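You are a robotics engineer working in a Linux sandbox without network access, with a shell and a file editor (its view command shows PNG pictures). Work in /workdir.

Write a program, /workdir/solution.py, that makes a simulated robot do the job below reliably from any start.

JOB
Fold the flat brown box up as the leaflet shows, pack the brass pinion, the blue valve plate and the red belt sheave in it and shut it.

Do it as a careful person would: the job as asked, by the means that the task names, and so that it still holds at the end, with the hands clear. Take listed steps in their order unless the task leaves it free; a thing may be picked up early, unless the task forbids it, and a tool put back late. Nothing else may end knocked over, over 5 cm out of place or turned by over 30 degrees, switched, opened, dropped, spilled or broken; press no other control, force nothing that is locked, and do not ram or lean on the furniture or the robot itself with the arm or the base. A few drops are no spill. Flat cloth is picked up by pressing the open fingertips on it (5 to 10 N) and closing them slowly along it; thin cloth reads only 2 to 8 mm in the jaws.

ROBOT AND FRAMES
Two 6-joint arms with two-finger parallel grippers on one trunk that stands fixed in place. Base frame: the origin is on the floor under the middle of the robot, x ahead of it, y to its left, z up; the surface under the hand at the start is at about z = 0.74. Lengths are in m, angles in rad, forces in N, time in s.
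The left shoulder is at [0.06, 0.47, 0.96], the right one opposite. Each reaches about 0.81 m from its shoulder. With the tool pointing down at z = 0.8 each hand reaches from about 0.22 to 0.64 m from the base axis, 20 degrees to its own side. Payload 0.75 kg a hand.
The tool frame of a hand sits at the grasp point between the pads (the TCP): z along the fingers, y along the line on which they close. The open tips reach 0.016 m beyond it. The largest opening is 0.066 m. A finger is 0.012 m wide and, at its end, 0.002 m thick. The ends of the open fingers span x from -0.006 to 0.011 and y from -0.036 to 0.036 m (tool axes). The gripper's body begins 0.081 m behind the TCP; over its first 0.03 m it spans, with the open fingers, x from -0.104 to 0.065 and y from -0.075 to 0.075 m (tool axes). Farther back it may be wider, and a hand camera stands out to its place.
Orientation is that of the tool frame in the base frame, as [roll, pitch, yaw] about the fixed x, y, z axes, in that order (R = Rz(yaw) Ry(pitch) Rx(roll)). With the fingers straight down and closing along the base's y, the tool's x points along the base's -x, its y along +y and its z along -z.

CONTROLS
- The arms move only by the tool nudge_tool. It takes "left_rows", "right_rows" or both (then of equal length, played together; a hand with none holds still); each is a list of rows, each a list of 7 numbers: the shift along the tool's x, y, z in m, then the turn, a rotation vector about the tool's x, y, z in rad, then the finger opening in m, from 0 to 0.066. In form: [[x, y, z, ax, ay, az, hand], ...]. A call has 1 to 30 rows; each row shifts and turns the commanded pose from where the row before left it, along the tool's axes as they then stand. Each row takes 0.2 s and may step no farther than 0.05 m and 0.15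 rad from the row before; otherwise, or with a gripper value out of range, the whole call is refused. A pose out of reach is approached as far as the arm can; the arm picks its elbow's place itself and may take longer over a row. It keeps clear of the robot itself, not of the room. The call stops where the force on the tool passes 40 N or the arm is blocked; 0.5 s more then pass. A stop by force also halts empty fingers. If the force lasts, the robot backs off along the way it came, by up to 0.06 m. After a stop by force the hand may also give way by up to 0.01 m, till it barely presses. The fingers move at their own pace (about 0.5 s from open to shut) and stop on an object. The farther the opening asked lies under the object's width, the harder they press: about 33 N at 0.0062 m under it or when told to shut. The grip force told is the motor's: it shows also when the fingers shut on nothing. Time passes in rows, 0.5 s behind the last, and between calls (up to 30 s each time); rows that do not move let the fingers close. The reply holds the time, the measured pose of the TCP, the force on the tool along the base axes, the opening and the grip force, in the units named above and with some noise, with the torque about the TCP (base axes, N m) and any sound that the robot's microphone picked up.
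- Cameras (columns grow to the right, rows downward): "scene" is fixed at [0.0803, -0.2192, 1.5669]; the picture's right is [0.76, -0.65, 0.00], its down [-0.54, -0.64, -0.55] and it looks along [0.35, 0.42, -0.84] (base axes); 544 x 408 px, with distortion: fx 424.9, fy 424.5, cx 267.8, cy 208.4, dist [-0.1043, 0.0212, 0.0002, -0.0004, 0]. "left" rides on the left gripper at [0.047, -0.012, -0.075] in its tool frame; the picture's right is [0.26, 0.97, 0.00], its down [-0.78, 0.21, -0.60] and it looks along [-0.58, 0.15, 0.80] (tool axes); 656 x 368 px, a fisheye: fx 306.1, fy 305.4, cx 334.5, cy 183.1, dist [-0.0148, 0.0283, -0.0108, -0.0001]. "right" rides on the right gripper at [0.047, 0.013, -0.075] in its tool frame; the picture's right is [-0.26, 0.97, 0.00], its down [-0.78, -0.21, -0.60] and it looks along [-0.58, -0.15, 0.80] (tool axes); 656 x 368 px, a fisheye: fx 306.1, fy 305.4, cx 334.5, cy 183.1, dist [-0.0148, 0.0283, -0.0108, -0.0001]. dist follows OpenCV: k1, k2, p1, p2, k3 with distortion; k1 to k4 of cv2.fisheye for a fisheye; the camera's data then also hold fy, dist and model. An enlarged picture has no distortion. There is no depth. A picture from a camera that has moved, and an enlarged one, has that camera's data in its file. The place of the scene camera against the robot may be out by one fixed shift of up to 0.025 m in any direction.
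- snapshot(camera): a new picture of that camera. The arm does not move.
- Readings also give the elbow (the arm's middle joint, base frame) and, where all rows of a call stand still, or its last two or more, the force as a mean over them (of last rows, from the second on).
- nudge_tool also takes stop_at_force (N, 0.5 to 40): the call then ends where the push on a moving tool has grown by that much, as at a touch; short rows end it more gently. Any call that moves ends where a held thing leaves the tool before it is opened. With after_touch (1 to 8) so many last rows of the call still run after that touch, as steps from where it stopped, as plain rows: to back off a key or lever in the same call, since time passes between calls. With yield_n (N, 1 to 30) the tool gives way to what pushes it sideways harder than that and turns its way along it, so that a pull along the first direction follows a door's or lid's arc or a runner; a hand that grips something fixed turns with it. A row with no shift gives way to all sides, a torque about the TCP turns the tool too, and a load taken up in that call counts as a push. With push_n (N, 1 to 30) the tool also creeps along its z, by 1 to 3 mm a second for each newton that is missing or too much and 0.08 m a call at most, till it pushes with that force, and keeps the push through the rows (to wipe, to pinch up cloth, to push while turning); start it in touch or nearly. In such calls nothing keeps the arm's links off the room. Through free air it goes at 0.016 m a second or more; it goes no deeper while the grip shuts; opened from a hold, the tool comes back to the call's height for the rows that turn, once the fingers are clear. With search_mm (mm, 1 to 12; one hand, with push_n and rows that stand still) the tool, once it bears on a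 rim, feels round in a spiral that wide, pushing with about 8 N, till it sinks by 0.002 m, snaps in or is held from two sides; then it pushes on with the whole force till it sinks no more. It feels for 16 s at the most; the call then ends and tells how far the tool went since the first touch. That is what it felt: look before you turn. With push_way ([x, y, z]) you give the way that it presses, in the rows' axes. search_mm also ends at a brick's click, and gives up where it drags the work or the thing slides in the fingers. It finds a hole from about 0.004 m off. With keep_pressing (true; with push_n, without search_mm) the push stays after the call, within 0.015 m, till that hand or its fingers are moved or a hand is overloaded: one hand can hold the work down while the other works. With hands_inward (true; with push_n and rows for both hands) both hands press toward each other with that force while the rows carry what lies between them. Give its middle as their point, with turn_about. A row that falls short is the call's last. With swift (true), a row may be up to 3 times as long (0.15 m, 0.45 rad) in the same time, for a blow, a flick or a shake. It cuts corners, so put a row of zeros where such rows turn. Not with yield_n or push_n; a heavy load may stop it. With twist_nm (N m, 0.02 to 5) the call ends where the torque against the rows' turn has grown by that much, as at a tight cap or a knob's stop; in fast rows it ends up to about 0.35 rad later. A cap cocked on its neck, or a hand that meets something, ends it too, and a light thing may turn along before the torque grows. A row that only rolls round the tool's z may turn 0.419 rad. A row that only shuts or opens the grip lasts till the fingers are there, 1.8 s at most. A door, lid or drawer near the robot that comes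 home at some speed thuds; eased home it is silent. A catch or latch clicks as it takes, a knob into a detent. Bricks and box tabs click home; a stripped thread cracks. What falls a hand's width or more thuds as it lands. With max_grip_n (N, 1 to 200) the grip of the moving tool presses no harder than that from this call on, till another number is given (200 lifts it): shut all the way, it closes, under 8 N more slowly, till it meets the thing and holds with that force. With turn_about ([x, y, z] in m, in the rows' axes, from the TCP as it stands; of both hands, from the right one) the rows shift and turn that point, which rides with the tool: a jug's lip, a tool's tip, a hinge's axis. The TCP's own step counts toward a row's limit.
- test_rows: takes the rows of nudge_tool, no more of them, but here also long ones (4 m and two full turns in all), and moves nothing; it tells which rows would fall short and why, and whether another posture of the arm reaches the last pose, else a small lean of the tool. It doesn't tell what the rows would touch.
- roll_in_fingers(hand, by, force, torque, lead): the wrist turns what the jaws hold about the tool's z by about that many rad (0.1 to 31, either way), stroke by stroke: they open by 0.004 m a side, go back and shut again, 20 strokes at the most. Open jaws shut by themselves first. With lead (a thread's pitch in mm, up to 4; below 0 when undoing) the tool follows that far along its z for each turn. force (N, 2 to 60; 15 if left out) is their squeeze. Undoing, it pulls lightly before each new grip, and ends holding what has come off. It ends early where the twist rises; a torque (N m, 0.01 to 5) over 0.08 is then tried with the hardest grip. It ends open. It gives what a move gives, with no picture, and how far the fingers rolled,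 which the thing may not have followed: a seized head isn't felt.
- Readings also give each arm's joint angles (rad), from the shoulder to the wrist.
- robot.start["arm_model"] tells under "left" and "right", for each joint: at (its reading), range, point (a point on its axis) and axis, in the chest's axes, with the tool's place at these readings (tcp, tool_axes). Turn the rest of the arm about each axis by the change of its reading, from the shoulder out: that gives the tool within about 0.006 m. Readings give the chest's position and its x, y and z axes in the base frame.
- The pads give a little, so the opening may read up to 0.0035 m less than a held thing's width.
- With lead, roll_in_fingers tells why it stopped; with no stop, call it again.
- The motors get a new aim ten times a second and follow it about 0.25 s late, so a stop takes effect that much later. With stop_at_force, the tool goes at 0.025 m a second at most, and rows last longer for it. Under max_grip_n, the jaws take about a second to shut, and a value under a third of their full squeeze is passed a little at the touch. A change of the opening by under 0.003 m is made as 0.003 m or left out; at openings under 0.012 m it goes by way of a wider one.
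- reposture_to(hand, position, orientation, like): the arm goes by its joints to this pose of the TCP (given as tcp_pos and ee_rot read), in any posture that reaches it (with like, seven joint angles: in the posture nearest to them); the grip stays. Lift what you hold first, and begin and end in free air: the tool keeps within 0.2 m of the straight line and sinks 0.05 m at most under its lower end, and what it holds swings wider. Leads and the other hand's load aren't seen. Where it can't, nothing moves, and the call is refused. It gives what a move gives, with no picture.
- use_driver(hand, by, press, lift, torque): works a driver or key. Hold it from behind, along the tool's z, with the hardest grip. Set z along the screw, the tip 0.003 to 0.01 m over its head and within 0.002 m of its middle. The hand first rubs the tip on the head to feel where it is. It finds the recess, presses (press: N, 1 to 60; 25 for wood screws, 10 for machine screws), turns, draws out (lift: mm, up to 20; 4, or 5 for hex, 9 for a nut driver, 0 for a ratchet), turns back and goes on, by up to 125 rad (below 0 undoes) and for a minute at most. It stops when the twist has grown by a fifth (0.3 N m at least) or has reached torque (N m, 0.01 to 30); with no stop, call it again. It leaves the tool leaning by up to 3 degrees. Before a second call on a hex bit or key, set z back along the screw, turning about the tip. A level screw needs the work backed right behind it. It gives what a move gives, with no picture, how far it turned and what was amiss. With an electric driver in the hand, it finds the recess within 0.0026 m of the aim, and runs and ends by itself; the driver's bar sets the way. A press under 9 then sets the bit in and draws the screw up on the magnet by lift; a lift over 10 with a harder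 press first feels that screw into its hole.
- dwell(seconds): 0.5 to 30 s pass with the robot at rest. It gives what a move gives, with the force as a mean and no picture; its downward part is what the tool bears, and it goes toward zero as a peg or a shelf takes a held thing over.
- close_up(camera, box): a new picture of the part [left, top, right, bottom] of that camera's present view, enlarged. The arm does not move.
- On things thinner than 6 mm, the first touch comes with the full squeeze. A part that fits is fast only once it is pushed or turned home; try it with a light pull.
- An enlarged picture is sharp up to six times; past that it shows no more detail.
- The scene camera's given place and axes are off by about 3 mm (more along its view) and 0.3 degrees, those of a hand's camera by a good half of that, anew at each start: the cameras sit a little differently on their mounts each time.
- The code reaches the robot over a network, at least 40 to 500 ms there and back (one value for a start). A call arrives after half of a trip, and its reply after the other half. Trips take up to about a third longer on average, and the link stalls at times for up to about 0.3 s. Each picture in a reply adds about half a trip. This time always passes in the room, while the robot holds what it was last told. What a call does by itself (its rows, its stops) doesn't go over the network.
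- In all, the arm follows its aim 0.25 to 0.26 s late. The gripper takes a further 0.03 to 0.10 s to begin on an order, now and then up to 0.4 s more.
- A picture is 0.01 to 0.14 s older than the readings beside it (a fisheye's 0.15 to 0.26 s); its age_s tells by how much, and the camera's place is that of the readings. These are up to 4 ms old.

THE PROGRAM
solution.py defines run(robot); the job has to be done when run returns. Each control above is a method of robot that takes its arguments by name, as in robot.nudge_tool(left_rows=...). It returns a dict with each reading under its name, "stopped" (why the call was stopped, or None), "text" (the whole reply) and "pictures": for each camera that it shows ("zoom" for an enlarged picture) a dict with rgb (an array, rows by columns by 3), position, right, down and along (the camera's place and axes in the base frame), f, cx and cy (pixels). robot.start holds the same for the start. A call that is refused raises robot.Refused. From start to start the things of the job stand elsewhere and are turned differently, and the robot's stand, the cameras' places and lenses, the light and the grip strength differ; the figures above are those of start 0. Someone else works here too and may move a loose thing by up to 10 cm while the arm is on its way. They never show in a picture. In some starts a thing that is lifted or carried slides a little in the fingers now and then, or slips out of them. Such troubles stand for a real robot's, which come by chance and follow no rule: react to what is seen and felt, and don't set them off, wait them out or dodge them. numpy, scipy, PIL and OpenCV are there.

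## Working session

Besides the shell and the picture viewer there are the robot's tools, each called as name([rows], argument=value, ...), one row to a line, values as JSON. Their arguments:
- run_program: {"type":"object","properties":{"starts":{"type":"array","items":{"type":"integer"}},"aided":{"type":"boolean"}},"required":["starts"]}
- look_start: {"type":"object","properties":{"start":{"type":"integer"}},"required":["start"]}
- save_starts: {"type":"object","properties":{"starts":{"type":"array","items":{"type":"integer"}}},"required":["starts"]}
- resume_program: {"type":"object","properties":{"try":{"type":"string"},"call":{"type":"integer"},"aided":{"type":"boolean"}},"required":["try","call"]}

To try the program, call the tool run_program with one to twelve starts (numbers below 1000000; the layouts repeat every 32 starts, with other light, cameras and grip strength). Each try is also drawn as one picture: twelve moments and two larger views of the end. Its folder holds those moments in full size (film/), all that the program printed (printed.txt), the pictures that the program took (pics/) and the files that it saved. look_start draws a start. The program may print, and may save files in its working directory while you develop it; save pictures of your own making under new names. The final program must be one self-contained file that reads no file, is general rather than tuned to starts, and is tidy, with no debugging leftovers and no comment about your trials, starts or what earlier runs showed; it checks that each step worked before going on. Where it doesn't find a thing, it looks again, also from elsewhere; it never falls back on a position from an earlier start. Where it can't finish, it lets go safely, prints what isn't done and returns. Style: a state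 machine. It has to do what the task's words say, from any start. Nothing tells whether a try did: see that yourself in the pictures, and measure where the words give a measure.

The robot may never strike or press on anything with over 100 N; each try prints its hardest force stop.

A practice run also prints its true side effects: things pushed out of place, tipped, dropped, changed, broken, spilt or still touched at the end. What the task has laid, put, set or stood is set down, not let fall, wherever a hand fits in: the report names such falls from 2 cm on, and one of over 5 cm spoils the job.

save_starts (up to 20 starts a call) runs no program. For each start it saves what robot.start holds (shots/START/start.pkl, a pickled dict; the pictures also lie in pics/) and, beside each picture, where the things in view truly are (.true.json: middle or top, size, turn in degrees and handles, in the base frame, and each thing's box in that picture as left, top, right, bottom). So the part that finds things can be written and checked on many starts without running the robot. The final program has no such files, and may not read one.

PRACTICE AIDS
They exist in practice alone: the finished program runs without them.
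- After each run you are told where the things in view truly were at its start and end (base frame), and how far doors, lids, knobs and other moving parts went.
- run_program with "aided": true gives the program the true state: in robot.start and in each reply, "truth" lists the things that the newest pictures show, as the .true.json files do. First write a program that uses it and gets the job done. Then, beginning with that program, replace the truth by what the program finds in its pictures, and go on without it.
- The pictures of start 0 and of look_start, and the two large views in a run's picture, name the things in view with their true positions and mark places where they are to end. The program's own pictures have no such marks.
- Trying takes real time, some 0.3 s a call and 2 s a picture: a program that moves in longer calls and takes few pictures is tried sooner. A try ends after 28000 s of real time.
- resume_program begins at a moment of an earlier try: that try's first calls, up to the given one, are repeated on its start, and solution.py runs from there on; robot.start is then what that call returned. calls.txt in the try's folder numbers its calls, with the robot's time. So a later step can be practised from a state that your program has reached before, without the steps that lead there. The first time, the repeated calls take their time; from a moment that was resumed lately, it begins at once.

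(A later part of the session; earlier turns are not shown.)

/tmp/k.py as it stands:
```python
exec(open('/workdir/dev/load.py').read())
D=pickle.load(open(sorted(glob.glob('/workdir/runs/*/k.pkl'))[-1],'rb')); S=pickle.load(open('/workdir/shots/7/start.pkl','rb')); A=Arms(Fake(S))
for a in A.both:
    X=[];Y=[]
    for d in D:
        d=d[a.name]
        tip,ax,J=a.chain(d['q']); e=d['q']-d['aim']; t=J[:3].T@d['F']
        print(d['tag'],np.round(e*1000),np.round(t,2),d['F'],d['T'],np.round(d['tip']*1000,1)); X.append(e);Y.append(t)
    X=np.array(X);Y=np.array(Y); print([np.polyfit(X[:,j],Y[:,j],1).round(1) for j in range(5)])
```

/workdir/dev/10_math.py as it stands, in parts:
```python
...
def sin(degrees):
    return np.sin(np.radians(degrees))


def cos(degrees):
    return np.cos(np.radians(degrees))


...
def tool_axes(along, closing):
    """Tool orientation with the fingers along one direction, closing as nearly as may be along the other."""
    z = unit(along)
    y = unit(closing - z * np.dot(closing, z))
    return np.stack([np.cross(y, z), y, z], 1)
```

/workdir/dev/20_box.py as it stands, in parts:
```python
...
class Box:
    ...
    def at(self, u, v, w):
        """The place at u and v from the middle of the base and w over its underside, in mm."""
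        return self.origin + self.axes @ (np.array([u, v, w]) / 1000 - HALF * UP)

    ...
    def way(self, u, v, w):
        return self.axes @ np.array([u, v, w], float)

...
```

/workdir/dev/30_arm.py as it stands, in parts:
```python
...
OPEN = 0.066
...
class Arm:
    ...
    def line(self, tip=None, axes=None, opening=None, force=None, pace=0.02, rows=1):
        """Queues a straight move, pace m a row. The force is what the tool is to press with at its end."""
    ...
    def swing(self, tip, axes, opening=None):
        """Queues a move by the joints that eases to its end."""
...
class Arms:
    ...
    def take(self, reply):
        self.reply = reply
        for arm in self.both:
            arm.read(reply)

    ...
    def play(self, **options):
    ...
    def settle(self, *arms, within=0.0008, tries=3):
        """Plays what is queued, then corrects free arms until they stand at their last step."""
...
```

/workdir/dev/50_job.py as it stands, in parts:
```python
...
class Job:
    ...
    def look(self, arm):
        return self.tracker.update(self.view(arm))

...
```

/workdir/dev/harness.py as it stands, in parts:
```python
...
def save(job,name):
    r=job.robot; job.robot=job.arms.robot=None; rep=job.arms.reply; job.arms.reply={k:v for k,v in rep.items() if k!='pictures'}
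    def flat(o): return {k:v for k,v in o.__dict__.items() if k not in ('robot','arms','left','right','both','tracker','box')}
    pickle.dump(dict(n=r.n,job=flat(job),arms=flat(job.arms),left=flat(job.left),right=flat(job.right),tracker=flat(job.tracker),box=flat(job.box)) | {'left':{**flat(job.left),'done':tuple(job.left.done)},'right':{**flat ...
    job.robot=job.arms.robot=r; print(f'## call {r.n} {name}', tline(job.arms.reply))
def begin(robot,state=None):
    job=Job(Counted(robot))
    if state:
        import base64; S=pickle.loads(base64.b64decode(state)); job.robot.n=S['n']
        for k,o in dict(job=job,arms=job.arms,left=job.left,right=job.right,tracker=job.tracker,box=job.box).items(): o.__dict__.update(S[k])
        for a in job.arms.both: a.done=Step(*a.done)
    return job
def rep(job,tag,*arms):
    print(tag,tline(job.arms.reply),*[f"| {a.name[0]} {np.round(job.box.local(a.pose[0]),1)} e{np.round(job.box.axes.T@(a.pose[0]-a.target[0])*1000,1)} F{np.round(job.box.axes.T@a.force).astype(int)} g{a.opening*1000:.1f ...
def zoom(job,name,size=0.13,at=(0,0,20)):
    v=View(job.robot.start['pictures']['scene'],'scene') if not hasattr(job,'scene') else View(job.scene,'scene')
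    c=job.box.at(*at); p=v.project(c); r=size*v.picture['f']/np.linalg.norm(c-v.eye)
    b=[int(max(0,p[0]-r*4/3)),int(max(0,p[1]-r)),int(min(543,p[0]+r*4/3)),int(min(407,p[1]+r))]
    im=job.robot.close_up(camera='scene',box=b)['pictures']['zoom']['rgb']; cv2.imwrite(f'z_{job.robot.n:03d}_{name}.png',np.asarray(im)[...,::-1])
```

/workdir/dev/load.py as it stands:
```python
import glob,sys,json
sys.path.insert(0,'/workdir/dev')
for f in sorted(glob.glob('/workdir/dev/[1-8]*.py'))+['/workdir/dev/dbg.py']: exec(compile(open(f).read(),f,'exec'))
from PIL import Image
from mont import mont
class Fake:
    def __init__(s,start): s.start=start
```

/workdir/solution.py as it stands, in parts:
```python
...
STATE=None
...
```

```bash
cd /workdir; python3 /tmp/k.py
```

```text
touch [-1.  4. 15.  3.  3. -0.] [-0.83 -1.66  1.88  0.23  2.04 -0.02] [-9.55, 0.5, 7.54] [0.12, 0.03, 0.04] [548.2 359.3 742. ]
press [ -2.  -7.   9. -10.  11.   1.] [-0.58 -4.7  -0.01 -0.37  2.03 -0.02] [-8.04, 0.65, 13.07] [-0.16, 0.22, -0.02] [548.2 359.3 741.9]
press [ -3. -18.   1. -19.  17.   1.] [-0.72 -8.04 -1.65 -1.01  2.38 -0.02] [-7.99, 0.37, 19.84] [-0.19, 0.22, -0.03] [548.7 359.2 741.7]
press [ -5. -29.  -5. -26.  22.   1.] [ -1.11 -10.31  -1.95  -1.28   3.18  -0.03] [-10.81, 0.23, 25.69] [0.01, -0.07, 0.18] [548.7 359.2 741.5]
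press [ -6. -40. -13. -33.  29.  -4.] [ -1.   -13.61  -3.78  -1.91   3.32  -0.03] [-10.0, 0.26, 32.03] [-0.21, 0.17, -0.02] [548.9 359.  741.3]
j1+1 [-45. -39. -13. -34.  30.  -0.] [ -2.66 -13.83  -5.37  -2.71   2.76  -0.01] [-4.64, -4.32, 30.18] [-0.18, 0.32, -0.23] [549.  359.5 741.3]
j1-1 [ 32. -40. -13. -29.  27.  -1.] [  1.74 -15.25  -4.14  -1.45   3.16  -0.03] [-11.66, 6.18, 36.03] [0.11, 0.09, 0.13] [549.  359.1 741.1]
j1+0 [ -8. -40. -13. -29.  27.  -0.] [ -0.05 -14.61  -5.52  -2.18   2.41  -0.01] [-5.6, 1.18, 32.14] [-0.06, 0.32, -0.22] [548.9 359.1 741.1]
j4+1 [-10. -41. -15. -47.  26.  -4.] [ -1.42 -14.72  -5.11  -2.37   2.96  -0.02] [-7.26, -1.21, 33.07] [-0.19, 0.06, 0.07] [549.1 359.4 741.2]
j4-1 [ -5. -38. -14.  -8.  31.  -4.] [ -0.1  -13.44  -3.39  -1.6    3.32  -0.03] [-11.13, 2.34, 32.14] [0.22, 0.08, -0.04] [549.2 359.1 741.2]
j4+0 [ -6. -39. -13. -33.  29.  -5.] [ -0.14 -14.84  -5.61  -2.25   2.48  -0.01] [-5.66, 1.01, 32.62] [-0.22, 0.31, -0.07] [549.1 359.1 741.3]
j5+1 [ -5. -38. -14. -33.   6.  -4.] [ -1.04 -12.23  -4.59  -2.08   2.28  -0.01] [-4.67, -1.05, 26.95] [0.1, -0.08, 0.03] [548.3 359.2 741.5]
j5-1 [ -8. -38. -14. -31.  57.  -4.] [ -0.19 -16.06  -4.68  -2.07   3.55  -0.03] [-11.05, 2.15, 37.44] [-0.17, 0.48, 0.03] [549.2 358.9 740.6]
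j5+0 [ -8. -40. -13. -29.  25.  -4.] [ -0.08 -15.4   -5.35  -2.18   2.83  -0.02] [-7.55, 1.56, 34.58] [0.08, 0.11, 0.09] [549.1 359.1 740.8]
touch [  4.   7.   5.  19.   7. -15.] [ 0.17 -0.72  0.48  0.03  0.18 -0.  ] [-2.78, 0.95, 2.66] [-0.02, 0.06, -0.09] [551.4 361.4 742.6]
press [ 6. -3. -2.  3.  0. -3.] [ 0.57 -3.48 -1.23 -0.04 -0.32  0.  ] [-2.14, 1.62, 7.92] [0.09, -0.09, 0.01] [551.2 361.8 741.8]
press [  7. -14.  -9.  -8.  -8.   7.] [ 1.11 -5.46 -3.41 -0.12 -1.08  0.  ] [1.44, 1.93, 10.35] [0.04, -0.01, -0.07] [551.4 361.7 741.8]
press [  5. -25. -17.   6. -16. -12.] [ 0.6  -7.34 -4.49 -0.2  -1.17  0.  ] [1.33, 0.93, 14.05] [0.14, -0.33, 0.11] [551.1 361.6 741.8]
press [  7. -35. -24. -17. -21.  11.] [  1.15 -10.07  -6.45  -0.28  -1.77   0.  ] [2.87, 1.7, 18.87] [0.17, -0.21, 0.07] [551.3 361.7 741.4]
j1+1 [-30. -34. -25. -32. -17.  23.] [-2.21 -9.   -6.92 -0.5  -0.95 -0.01] [5.23, -5.61, 15.25] [-0.04, -0.35, 0.1] [551.5 361.9 741.4]
j1-1 [ 47. -36. -25.   6. -18.  -3.] [  3.91 -10.56  -5.89  -0.1   -2.39   0.02] [1.09, 7.68, 21.0] [0.26, -0.14, 0.16] [551.3 361.6 741.9]
j1+0 [  7. -34. -27.   1. -18.  -1.] [  0.97 -10.47  -5.91  -0.26  -1.52   0.  ] [0.38, 1.88, 20.7] [0.02, -0.15, -0.05] [551.7 361.6 741.5]
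j4+1 [  7. -34. -27. -17. -17.  11.] [  0.88 -10.62  -5.97  -0.27  -1.52   0.  ] [0.27, 1.73, 21.04] [0.14, -0.15, 0.11] [551.5 361.7 741.5]
j4-1 [ 12. -34. -27. -11. -11.  11.] [  1.49 -10.55  -5.78  -0.26  -1.53   0.  ] [-0.01, 3.01, 21.1] [0.16, -0.12, 0.1] [551.6 361.7 741.7]
j4+0 [  7. -34. -27.  -0. -18. -12.] [  1.32 -10.92  -5.9   -0.25  -1.58   0.  ] [-0.36, 2.76, 21.98] [0.08, 0.02, 0.07] [551.6 361.5 741.5]
j5+1 [ 12. -34. -29. -15. -36.   9.] [  0.81 -10.02  -7.36  -0.38  -1.96   0.  ] [5.78, 0.38, 17.44] [0.18, -0.56, 0.16] [551.4 361.8 741.7]
j5-1 [  5. -33. -24. -29.   2.  26.] [  0.79 -11.99  -5.24  -0.24  -1.09   0.  ] [-4.54, 2.58, 25.83] [-0.01, 0.22, -0.08] [551.9 361.3 741. ]
j5+0 [  6. -34. -27.  10. -20. -17.] [  0.75 -10.38  -5.08  -0.23  -1.18   0.  ] [-2.18, 1.99, 21.61] [0.14, -0.34, 0.13] [551.7 361.8 741.4]
[array([74.5,  0.1]), array([279.6,  -2.2]), array([183.7,  -1.6]), array([43.4, -0.3]), array([86.9,  0.3])]
touch [ 3.  3. 12. -7.  0.  0.] [ 0.53 -1.47  1.01 -0.06  1.33  0.01] [-6.06, -0.8, 5.67] [-0.09, -0.02, -0.01] [ 549.7 -319.1  743.1]
press [ 3. -8.  5.  6.  7.  0.] [ 0.93 -4.06  0.27  0.34  1.96  0.02] [-7.93, -0.56, 11.72] [0.0, -0.04, -0.1] [ 550.1 -319.   743.2]
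press [  4. -18.  -2.  17.  13.   4.] [ 0.58 -8.02 -2.38  1.11  1.77  0.01] [-5.35, -0.48, 18.6] [0.1, 0.01, 0.01] [ 550.2 -319.1  742.7]
press [  4. -29.  -8.  27.  20.   4.] [  0.55 -11.02  -3.87   1.62   1.99   0.01] [-5.23, -0.51, 24.62] [0.17, 0.23, -0.07] [ 550.2 -319.3  742.6]
press [  5. -40. -14.  38.  25.   2.] [  0.96 -13.05  -4.72   2.02   2.34   0.01] [-5.79, 0.17, 28.94] [0.28, 0.24, 0.05] [ 550.3 -319.1  742.4]
j1+1 [-34. -41. -16.  29.  25.   3.] [ -1.86 -14.66  -5.36   1.6    1.94   0.01] [-5.88, -5.67, 32.41] [0.14, 0.25, -0.03] [ 550.3 -319.1  742.7]
j1-1 [ 47. -41. -15.  29.  23.  -1.] [  3.52 -13.31  -4.75   2.61   2.92   0.02] [-6.53, 5.21, 29.6] [-0.06, 0.03, -0.09] [ 550.5 -319.1  742.5]
j1+0 [  6. -40. -16.  33.  25.  -5.] [  0.44 -14.75  -5.72   2.22   2.24   0.01] [-5.13, -0.7, 32.11] [-0.13, 0.04, -0.22] [ 550.4 -318.8  742.3]
j4+1 [  3. -39. -14.  13.  27.  -3.] [  0.23 -13.08  -4.29   1.76   2.48   0.02] [-7.19, -1.77, 29.68] [-0.19, -0.01, 0.0] [ 550.4 -319.   742.6]
j4-1 [ 10. -41. -19.  45.  23.   4.] [  1.35 -14.66  -5.89   2.44   2.22   0.01] [-4.56, 1.36, 31.58] [0.27, 0.13, -0.06] [ 550.3 -318.9  742.4]
j4+0 [  9. -41. -18.  20.  23.  -1.] [  0.35 -14.    -5.05   1.98   2.31   0.01] [-6.2, -1.22, 31.06] [-0.12, 0.1, 0.0] [ 550.4 -319.1  742.4]
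j5+1 [  5. -39. -18.  31.   2.  -7.] [  0.54 -12.29  -6.32   2.29   0.93  -0.  ] [1.16, 1.47, 24.32] [0.01, -0.05, 0.14] [ 549.9 -319.1  742.9]
j5-1 [  8. -41. -17.  26.  50.   4.] [  0.05 -15.76  -5.43   2.08   2.7    0.02] [-7.86, -2.35, 35.35] [0.23, 0.46, 0.24] [ 551.  -318.9  742.3]
j5+0 [  8. -41. -15.  26.  20.   4.] [ -0.03 -15.49  -6.55   2.32   1.87   0.01] [-3.5, -1.15, 32.87] [-0.22, 0.03, -0.05] [ 550.7 -318.9  742.3]
touch [-5.  4.  6.  8.  6. -7.] [-0.05 -1.57 -0.92  0.03 -0.3  -0.  ] [0.15, -0.06, 3.01] [-0.01, 0.11, 0.04] [ 552.5 -321.   744.3]
press [-4. -4. -2.  3. -9. -4.] [-0.19 -2.96 -1.73  0.04 -0.58 -0.  ] [0.32, -0.29, 5.7] [0.07, -0.19, -0.02] [ 552.3 -321.1  742.8]
press [ -4. -15. -11.  -3. -18.   3.] [-0.57 -5.54 -3.68  0.07 -1.31 -0.  ] [2.12, -0.51, 10.03] [0.03, -0.16, -0.01] [ 552.2 -321.   742.8]
press [ -5. -26. -19.   1. -26.  -4.] [-0.42 -7.99 -5.67  0.15 -1.98 -0.  ] [3.96, 0.36, 13.98] [0.04, -0.34, -0.07] [ 552.2 -320.9  742.9]
press [ -4. -37. -26.  -6. -37.  10.] [ -0.5  -10.26  -7.14   0.18  -2.48  -0.01] [4.63, 0.4, 18.14] [0.02, -0.56, -0.1] [ 552.2 -321.   742.9]
j1+1 [-45. -37. -26.   1. -35.  -3.] [ -3.8  -11.49  -7.04  -0.04  -2.9   -0.02] [3.86, -6.59, 21.67] [-0.14, -0.46, -0.21] [ 552.1 -320.9  742.9]
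j1-1 [ 35. -37. -28. -11. -32.  13.] [ 1.77 -9.87 -7.25  0.36 -2.18  0.01] [4.48, 5.01, 16.92] [0.09, -0.45, 0.0] [ 552.  -321.   742.8]
j1+0 [ -6. -36. -30.  -9. -29.  13.] [ -0.4  -11.52  -7.36   0.21  -2.45  -0.  ] [3.05, 0.12, 21.31] [0.0, -0.41, -0.1] [ 552.2 -321.3  742.7]
j4+1 [-10. -36. -30.  13. -26.  -8.] [ -1.48 -11.47  -7.77   0.18  -2.76  -0.01] [5.0, -1.5, 20.57] [-0.07, -0.23, -0.01] [ 552.3 -321.4  742.7]
j4-1 [ -4. -36. -30.   3. -30.   8.] [ -0.53 -11.22  -8.07   0.21  -2.84  -0.01] [5.89, 0.72, 19.47] [0.11, -0.43, -0.21] [ 552.1 -321.   742.6]
j4+0 [ -7. -36. -28.  12. -30. -15.] [ -1.08 -11.26  -7.96   0.19  -2.84  -0.01] [5.76, -0.43, 19.75] [-0.02, -0.23, 0.0] [ 552.  -321.1  742.6]
j5+1 [ -8. -37. -32.  10. -51.  -6.] [ -0.98 -11.69  -9.05   0.24  -3.26  -0.01] [8.38, 0.58, 19.39] [-0.01, -0.54, -0.04] [ 551.9 -321.1  743. ]
j5-1 [ -5. -36. -25.   8. -10.  -4.] [ -0.93 -12.32  -7.61   0.18  -2.6   -0.01] [2.72, -1.07, 23.13] [0.02, 0.16, 0.04] [ 552.3 -321.1  742.4]
j5+0 [ -6. -37. -26.  12. -35. -10.] [ -0.76 -11.53  -7.41   0.19  -2.52  -0.01] [3.38, -0.52, 21.26] [0.07, -0.32, 0.03] [ 552.  -321.2  742.7]
[array([73.5, -0.1]), array([279.3,  -2. ]), array([216.6,  -1.7]), array([56.1,  0.2]), array([81.6,  0.2])]
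```

```bash
cd /workdir; sed -i 's/^STIFFNESS = .*/STIFFNESS = np.array([73.0, 280.0, 215.0, 58.0, 85.0, 25.0])/; s/^FRICTION = .*/FRICTION = np.array([4.0, 12.0, 8.0, 3.0, 3.0, 5.0]) \/ 1000/' dev/30_arm.py
cat > /tmp/x1.py <<'E'
def run(robot):
    job=begin(robot,STATE); A=job.arms; L,R=A.both; b=job.box
    for a in A.both: a.bias[:]=[0,-0.017,-0.006,0,0,0]
    ax=tool_axes(b.way(0,-cos(60),-sin(60)),b.way(-1,0,0))
    L.swing(b.at(25,0,25),ax,0.06)
    E=60; ar=tool_axes(b.way(0,cos(E),-sin(E)),b.way(0,1,0))
    def fin(p,ax,g=OPEN): return p+ax[:,1]*g/2
    R.swing(fin(b.at(112,-143,25),ar),ar,OPEN)
    A.play(); rep(job,'hover',L,R); print((L.q-L.done.q)*1000,(R.q-R.done.q)*1000,R.way)
    for k in range(3):
        A.settle(L,R,tries=1); print((L.q-L.done.q)*1000,(R.q-R.done.q)*1000,R.way,R.bias*1000)
    job.look(L); job.look(R)
    L.line(b.at(25,0,3),pace=0.008); R.line(fin(b.at(112,-143,1),ar),pace=0.008); A.play(); rep(job,'down',L,R)
    L.line(force=[0,0,-18],rows=3); R.line(force=[0,0,-4],rows=2); A.play(); rep(job,'press',L,R)
    R.line(fin(b.at(112,-133,1),ar),pace=0.004); A.play(); rep(job,'touch',L,R)
    R.line(force=b.way(0,6,-3),rows=2); A.play(); rep(job,'push',L,R)
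    for a0 in range(0,60,15):
        for a in (a0+3,a0+7,a0+11,a0+15):
            R.line(fin(b.at(112,-73.5-59.5*cos(a),1+59.5*sin(a)),ar),force=b.way(0,6*cos(a)+1*sin(a),1*cos(a)-6*sin(a)))
        A.play(); rep(job,f'lift {a}',L,R)
    zoom(job,'lift')
    R.line(force=[0,0,0],rows=2); R.line(fin(b.at(112,-140,65),ar),pace=0.01); A.play(); rep(job,'off',L,R)
    save(job,'lifted')
    E=50; ar=tool_axes(b.way(0,cos(E),-sin(E)),b.way(0,1,0))
    def ear(a,d=42): return fin(b.at(115,-73.5-d*cos(a)-1.5*sin(a),1.5+d*sin(a)-1.5*cos(a)),ar)
    R.line(fin(b.at(115,-150,40),ar),ar); R.line(fin(b.at(115,-145,8),ar)); R.line(ear(12),pace=0.01); A.play(); rep(job,'under',L,R)
    last=12
    for top,hold in ((70,0),(90,0),(90,10),(120,0)):
        for a in np.arange(last,top+1,6): R.line(ear(a))
        R.line(ear(top)); A.play(); rep(job,f'push {top}',R)
        if hold: A.take(job.robot.dwell(seconds=hold)); rep(job,'held',R)
        last=max(12,top-65)
        for a in np.arange(top,last-1,-9): R.line(ear(a))
        A.play(); rep(job,'back',R)
    zoom(job,'end'); A.take(job.robot.dwell(seconds=10)); rep(job,'later',R); save(job,'ear')
E
dev/mk runs/015_start7/state_14_cal.pkl < /tmp/x1.py; cat > dev/out <<'E'
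#!/bin/bash
cat $(ls -d /workdir/runs/* | tail -1)/printed.txt | grep -v '^  File\|^    \|^Traceback' | cut -c1-${1:-260}
E
chmod +x dev/out
```

```text
(no output)
```

resume_program(try="015_start7", call=14, aided=true)

```text
start 7: the program ran to its end; ended at 89 s after 28 calls; force stops 0; side effects: sb box is still touched; sb box right front ear is still touched; picture: runs/019_start7/film.png
truly, at the start (base frame, m): flat brown box middle [0.348, 0.102, 0.741], turned 3.0 degrees; brass pinion middle [0.541, -0.043, 0.749], turned 1.0 degrees; flat brown box inside top [0.348, 0.104, 0.743], turned 3.0 degrees; blue valve plate middle [0.525, -0.208, 0.749], turned -43.0 degrees; red belt sheave middle [0.427, -0.156, 0.749], turned -140.0 degrees; flat brown box back wall middle [0.342, 0.201, 0.741], turned to -0.0 degrees (shut 90.0, open 0.0); flat brown box left side middle [0.234, 0.096, 0.741], turned to 0.0 degrees (shut 90.0, open 0.0); flat brown box front wall middle [0.354, 0.003, 0.741], turned to -0.0 degrees (shut 90.0, open 0.0); flat brown box inner wall middle [0.357, -0.048, 0.741], turned to 0.0 degrees (shut 90.0, open 0.0); flat brown box right side middle [0.462, 0.109, 0.741], turned to 0.0 degrees (shut 90.0, open 0.0); flat brown box left back ear middle [0.229, 0.194, 0.741], turned to 0.0 degrees (shut 90.0, open 0.0); flat brown box wall top middle [0.355, -0.023, 0.741], turned to -0.0 degrees (shut 90.0, open 0.0); flat brown box right back ear middle [0.456, 0.207, 0.741], turned to 0.0 degrees (shut 90.0, open 0.0); flat brown box left front ear middle [0.24, -0.006, 0.741], turned to -0.0 degrees (shut 90.0, open 0.0); flat brown box right front ear middle [0.468, 0.007, 0.741], turned to -0.0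 degrees (shut 90.0, open 0.0); flat brown box lid middle [0.337, 0.295, 0.741], turned to 0.0 degrees (shut 90.0, open 0.0)
truly, at the end (base frame, m): flat brown box middle [0.349, 0.101, 0.741], turned 3.0 degrees; brass pinion middle [0.541, -0.043, 0.749], turned 1.0 degrees; flat brown box inside top [0.349, 0.103, 0.743], turned 3.0 degrees; flat brown box right front ear middle [0.468, 0.021, 0.767], turned to 61.4 degrees (shut 90.0, open 0.0); flat brown box right side middle [0.463, 0.108, 0.742], turned to 0.1 degrees (shut 90.0, open 0.0); flat brown box back wall middle [0.344, 0.2, 0.741], turned to 0.0 degrees (shut 90.0, open 0.0); flat brown box front wall middle [0.355, 0.002, 0.741], turned to -0.0 degrees (shut 90.0, open 0.0); flat brown box right back ear middle [0.457, 0.206, 0.742], turned to 0.0 degrees (shut 90.0, open 0.0); flat brown box wall top middle [0.357, -0.024, 0.742], turned to -0.0 degrees (shut 90.0, open 0.0); flat brown box left side middle [0.236, 0.094, 0.741], turned to 0.0 degrees (shut 90.0, open 0.0); flat brown box inner wall middle [0.358, -0.049, 0.742], turned to -0.0 degrees (shut 90.0, open 0.0); flat brown box left back ear middle [0.23, 0.193, 0.742], turned to 0.0 degrees (shut 90.0, open 0.0); flat brown box left front ear middle [0.242, -0.007, 0.742], turned to -0.0 degrees (shut 90.0, open 0.0); flat brown box lid middle [0.338, 0.294, 0.741], turned to -0.0 degrees (shut 90.0, open 0.0); flat brown box right lid wing middle [0.442, 0.303, 0.742], turned to 0.0 degrees (shut 90.0, open 0.0); flat brown box left lid wing middle [0.234, 0.291, 0.741], turned to -0.0 degrees (shut 90.0, open 0.0)
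truly, parts that move: flat brown box back wall turns from 90 (shut) to 0 (open) degrees: -0 at the start, -0 to -0 on the way, 0 at the end; flat brown box left side turns from 90 (shut) to 0 (open) degrees: 0 at the start, 0 to 0 on the way, 0 at the end; flat brown box front wall turns from 90 (shut) to 0 (open) degrees: -0 at the start, -0 to -0 on the way, -0 at the end; flat brown box inner wall turns from 90 (shut) to 0 (open) degrees: 0 at the start, 0 to 0 on the way, -0 at the end; flat brown box right side turns from 90 (shut) to 0 (open) degrees: 0 at the start, 0 to 0.4 on the way, 0.1 at the end; flat brown box left back ear turns from 90 (shut) to 0 (open) degrees: 0 at the start, 0 to 0 on the way, 0 at the end; flat brown box wall top turns from 90 (shut) to 0 (open) degrees: -0 at the start, -0 to -0 on the way, -0 at the end; flat brown box right back ear turns from 90 (shut) to 0 (open) degrees: 0 at the start, 0 to 0 on the way, 0 at the end
0.1 -1.6  1.4] F[-1  1 19] g60.0 | r [ 113.8 -112.2   16.3] e[ 1.8 -7.8 -1.2] F[-12 -13   8] g66.0 
push t=36 [0.349, 0.101, 0.741] y3.0 t0  | l [24.9 -1.5  4.4] e[-0.1 -1.5  1.4] F[-1  3 20] g60.0 | r [ 110.8 -105.6   16.6] e[-1.2 -1.1 -0.9] F[ -5 -11   4] g66.0 
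lift 15 t=37 [0.349, 0.101, 0.741] y3.0 t0 fFE=14 | l [25.  -1.4  4.4] e[ 0.  -1.4  1.4] F[-2  3 19] g60.0 | r [ 111.1 -103.6   30.3] e[-0.8 -1.2 -2.6] F[ 3 -5 -3] g66.0 
lift 30 t=39 [0.349, 0.101, 0.741] y3.0 t0 fFE=31 | l [25.  -1.4  4.4] e[ 0.  -1.4  1.4] F[-1  2 19] g60.0 | r [111.2 -97.1  46.8] e[-0.8 -0.6 -0.5] F[-1 -8 -2] g66.0 
lift 45 t=40 [0.349, 0.101, 0.741] y3.0 t0 fFE=49 | l [25.1 -1.4  4.4] e[ 0.1 -1.4  1.4] F[-1  1 20] g60.0 | r [110.9 -85.2  61.8] e[-1.   1.8  2.2] F[-10 -14   5] g66.0 
lift 60 t=42 [0.349, 0.101, 0.741] y3.0 t0 fFE=62 | l [25.  -1.4  4.4] e[ 0.  -1.4  1.4] F[-2  2 20] g60.0 | r [110.7 -74.4  69.2] e[-1.2  0.3  0.2] F[-10 -13   4] g66.0 
off t=43 [0.349, 0.101, 0.741] y3.0 t0 fFE=29 | l [25.  -1.4  4.4] e[ 0.  -1.4  1.4] F[-1  1 19] g60.0 | r [ 110.1 -109.7   79.9] e[-1.8  1.7 -1.6] F[13 10 -2] g66.0 
## call 30 lifted t=43 [0.349, 0.101, 0.741] y3.0 t0 fFE=29
under t=46 [0.349, 0.101, 0.741] y3.0 t0 fFE=29 | l [25.  -1.4  4.4] e[ 0.  -1.4  1.4] F[ 0  1 20] g60.0 | r [113.5 -88.7  32.4] e[-1.5  0.9  2.4] F[-10  -7   3] g66.0 
push 70 t=49 [0.349, 0.101, 0.741] y3.0 t0 fFE=70 | r [114.8 -65.9  61.7] e[-0.2 -1.9  0.1] F[-11 -10   1] g66.0 
back t=51 [0.349, 0.101, 0.741] y3.0 t0 fFE=33 | r [112.6 -86.   36.2] e[-2.4  3.   3.3] F[2 2 2] g66.0 
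push 90 t=54 [0.349, 0.101, 0.741] y3.0 t0 fFE=90 | r [114.7 -51.6  66.4] e[-0.3 -1.9  1.7] F[-13 -11   2] g66.0 
back t=56 [0.349, 0.101, 0.741] y3.0 t0 fFE=44 | r [112.5 -83.3  40.9] e[-2.5  3.1  0.5] F[2 2 2] g66.0 
push 90 t=59 [0.349, 0.101, 0.741] y3.0 t0 fFE=91 | r [114.7 -51.3  65.7] e[-0.3 -1.6  1. ] F[-13 -11   3] g66.0 
held t=70 [0.349, 0.101, 0.741] y3.0 t0 fFE=91 | r [114.9 -51.2  65.9] e[-0.1 -1.5  1.2] F[-13 -11   1] g66.0 
back t=72 [0.349, 0.101, 0.741] y3.0 t0 fFE=52 | r [112.3 -83.9  40.1] e[-2.7  2.5 -0.3] F[1 2 1] g66.0 
push 120 t=76 [0.349, 0.101, 0.741] y3.0 t0 fFE=119 | r [115.7 -30.1  61.7] e[ 0.7 -1.6  1.9] F[-13 -13   2] g66.0 
back t=78 [0.349, 0.101, 0.741] y3.0 t0 fFE=62 | r [111.7 -69.7  54.8] e[-3.3  2.7 -2.3] F[12 11 -5] g66.0 
later t=89 [0.349, 0.101, 0.741] y3.0 t0 fFE=61 | r [111.2 -70.1  55.4] e[-3.8  2.3 -1.7] F[12 10 -4] g66.0 
## call 42 ear t=89 [0.349, 0.101, 0.741] y3.0 t0 fFE=61
```

```bash
cd /workdir; dev/out | head -16
```

```text
hover t=28 [0.348, 0.102, 0.741] y3.0 t0  | l [25.3  1.5 22.8] e[ 0.3  1.5 -2.2] F[-5  6  2] g60.0 | r [ 111.6 -117.7   36.9] e[-0.4 -3.2 -4.6] F[-10  -9   2] g66.0 
[ 3.458  4.267  1.887 -6.97  -1.019 15.954] [-2.887  6.178  0.476 -6.361  5.111  3.445] [ 1.  1. -1. -1.  1.  1.]
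[ -1.263  -3.976   0.147  12.171  -0.242 -21.037] [-0.998  6.165 -8.562  2.019  5.006 -3.138] [ 1.    -1.    -1.     1.    -1.    -0.723] [  2.887 -23.178  -6.476   6.361  -5.111  -3.445]
[-1.51   4.428 -2.869 -9.854 -0.899 14.002] [ 0.98  -2.528 10.495  1.654 -9.165 -3.287] [ 1.    -1.     1.    -0.009 -1.     0.846] [  3.885 -29.343   2.087   4.342 -10.117  -0.307]
[-1.627 -2.063 -2.522  7.179  4.119 -5.038] [ 0.88  -2.401  5.413  0.583 -4.221  0.652] [ 0.51   0.264 -1.    -0.836  1.     1.   ] [  2.904 -26.815  -8.409   2.688  -0.953   2.98 ]
down t=32 [0.349, 0.102, 0.741] y3.0 t0  | l [23.8 -1.1  4.8] e[-1.2 -1.1  1.8] F[-5  4  6] g60.0 | r [ 111.7 -114.9   19.6] e[-0.3 -0.4  2.1] F[-1 -2  3] g66.0 
press t=34 [0.349, 0.101, 0.741] y3.0 t0  | l [24.8 -1.7  4.4] e[-0.2 -1.7  1.4] F[-1  1 19] g60.0 | r [ 111.2 -115.5   16.9] e[-0.8 -1.1 -0.6] F[-6 -4  4] g65.5 
touch t=35 [0.349, 0.101, 0.741] y3.0 t0  | l [24.9 -1.6  4.4] e[-0.1 -1.6  1.4] F[-1  1 19] g60.0 | r [ 113.8 -112.2   16.3] e[ 1.8 -7.8 -1.2] F[-12 -13   8] g66.0 
push t=36 [0.349, 0.101, 0.741] y3.0 t0  | l [24.9 -1.5  4.4] e[-0.1 -1.5  1.4] F[-1  3 20] g60.0 | r [ 110.8 -105.6   16.6] e[-1.2 -1.1 -0.9] F[ -5 -11   4] g66.0 
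lift 15 t=37 [0.349, 0.101, 0.741] y3.0 t0 fFE=14 | l [25.  -1.4  4.4] e[ 0.  -1.4  1.4] F[-2  3 19] g60.0 | r [ 111.1 -103.6   30.3] e[-0.8 -1.2 -2.6] F[ 3 -5 -3] g66.0 
lift 30 t=39 [0.349, 0.101, 0.741] y3.0 t0 fFE=31 | l [25.  -1.4  4.4] e[ 0.  -1.4  1.4] F[-1  2 19] g60.0 | r [111.2 -97.1  46.8] e[-0.8 -0.6 -0.5] F[-1 -8 -2] g66.0 
lift 45 t=40 [0.349, 0.101, 0.741] y3.0 t0 fFE=49 | l [25.1 -1.4  4.4] e[ 0.1 -1.4  1.4] F[-1  1 20] g60.0 | r [110.9 -85.2  61.8] e[-1.   1.8  2.2] F[-10 -14   5] g66.0 
lift 60 t=42 [0.349, 0.101, 0.741] y3.0 t0 fFE=62 | l [25.  -1.4  4.4] e[ 0.  -1.4  1.4] F[-2  2 20] g60.0 | r [110.7 -74.4  69.2] e[-1.2  0.3  0.2] F[-10 -13   4] g66.0 
off t=43 [0.349, 0.101, 0.741] y3.0 t0 fFE=29 | l [25.  -1.4  4.4] e[ 0.  -1.4  1.4] F[-1  1 19] g60.0 | r [ 110.1 -109.7   79.9] e[-1.8  1.7 -1.6] F[13 10 -2] g66.0 
## call 30 lifted t=43 [0.349, 0.101, 0.741] y3.0 t0 fFE=29
under t=46 [0.349, 0.101, 0.741] y3.0 t0 fFE=29 | l [25.  -1.4  4.4] e[ 0.  -1.4  1.4] F[ 0  1 20] g60.0 | r [113.5 -88.7  32.4] e[-1.5  0.9  2.4] F[-10  -7   3] g66.0 
```

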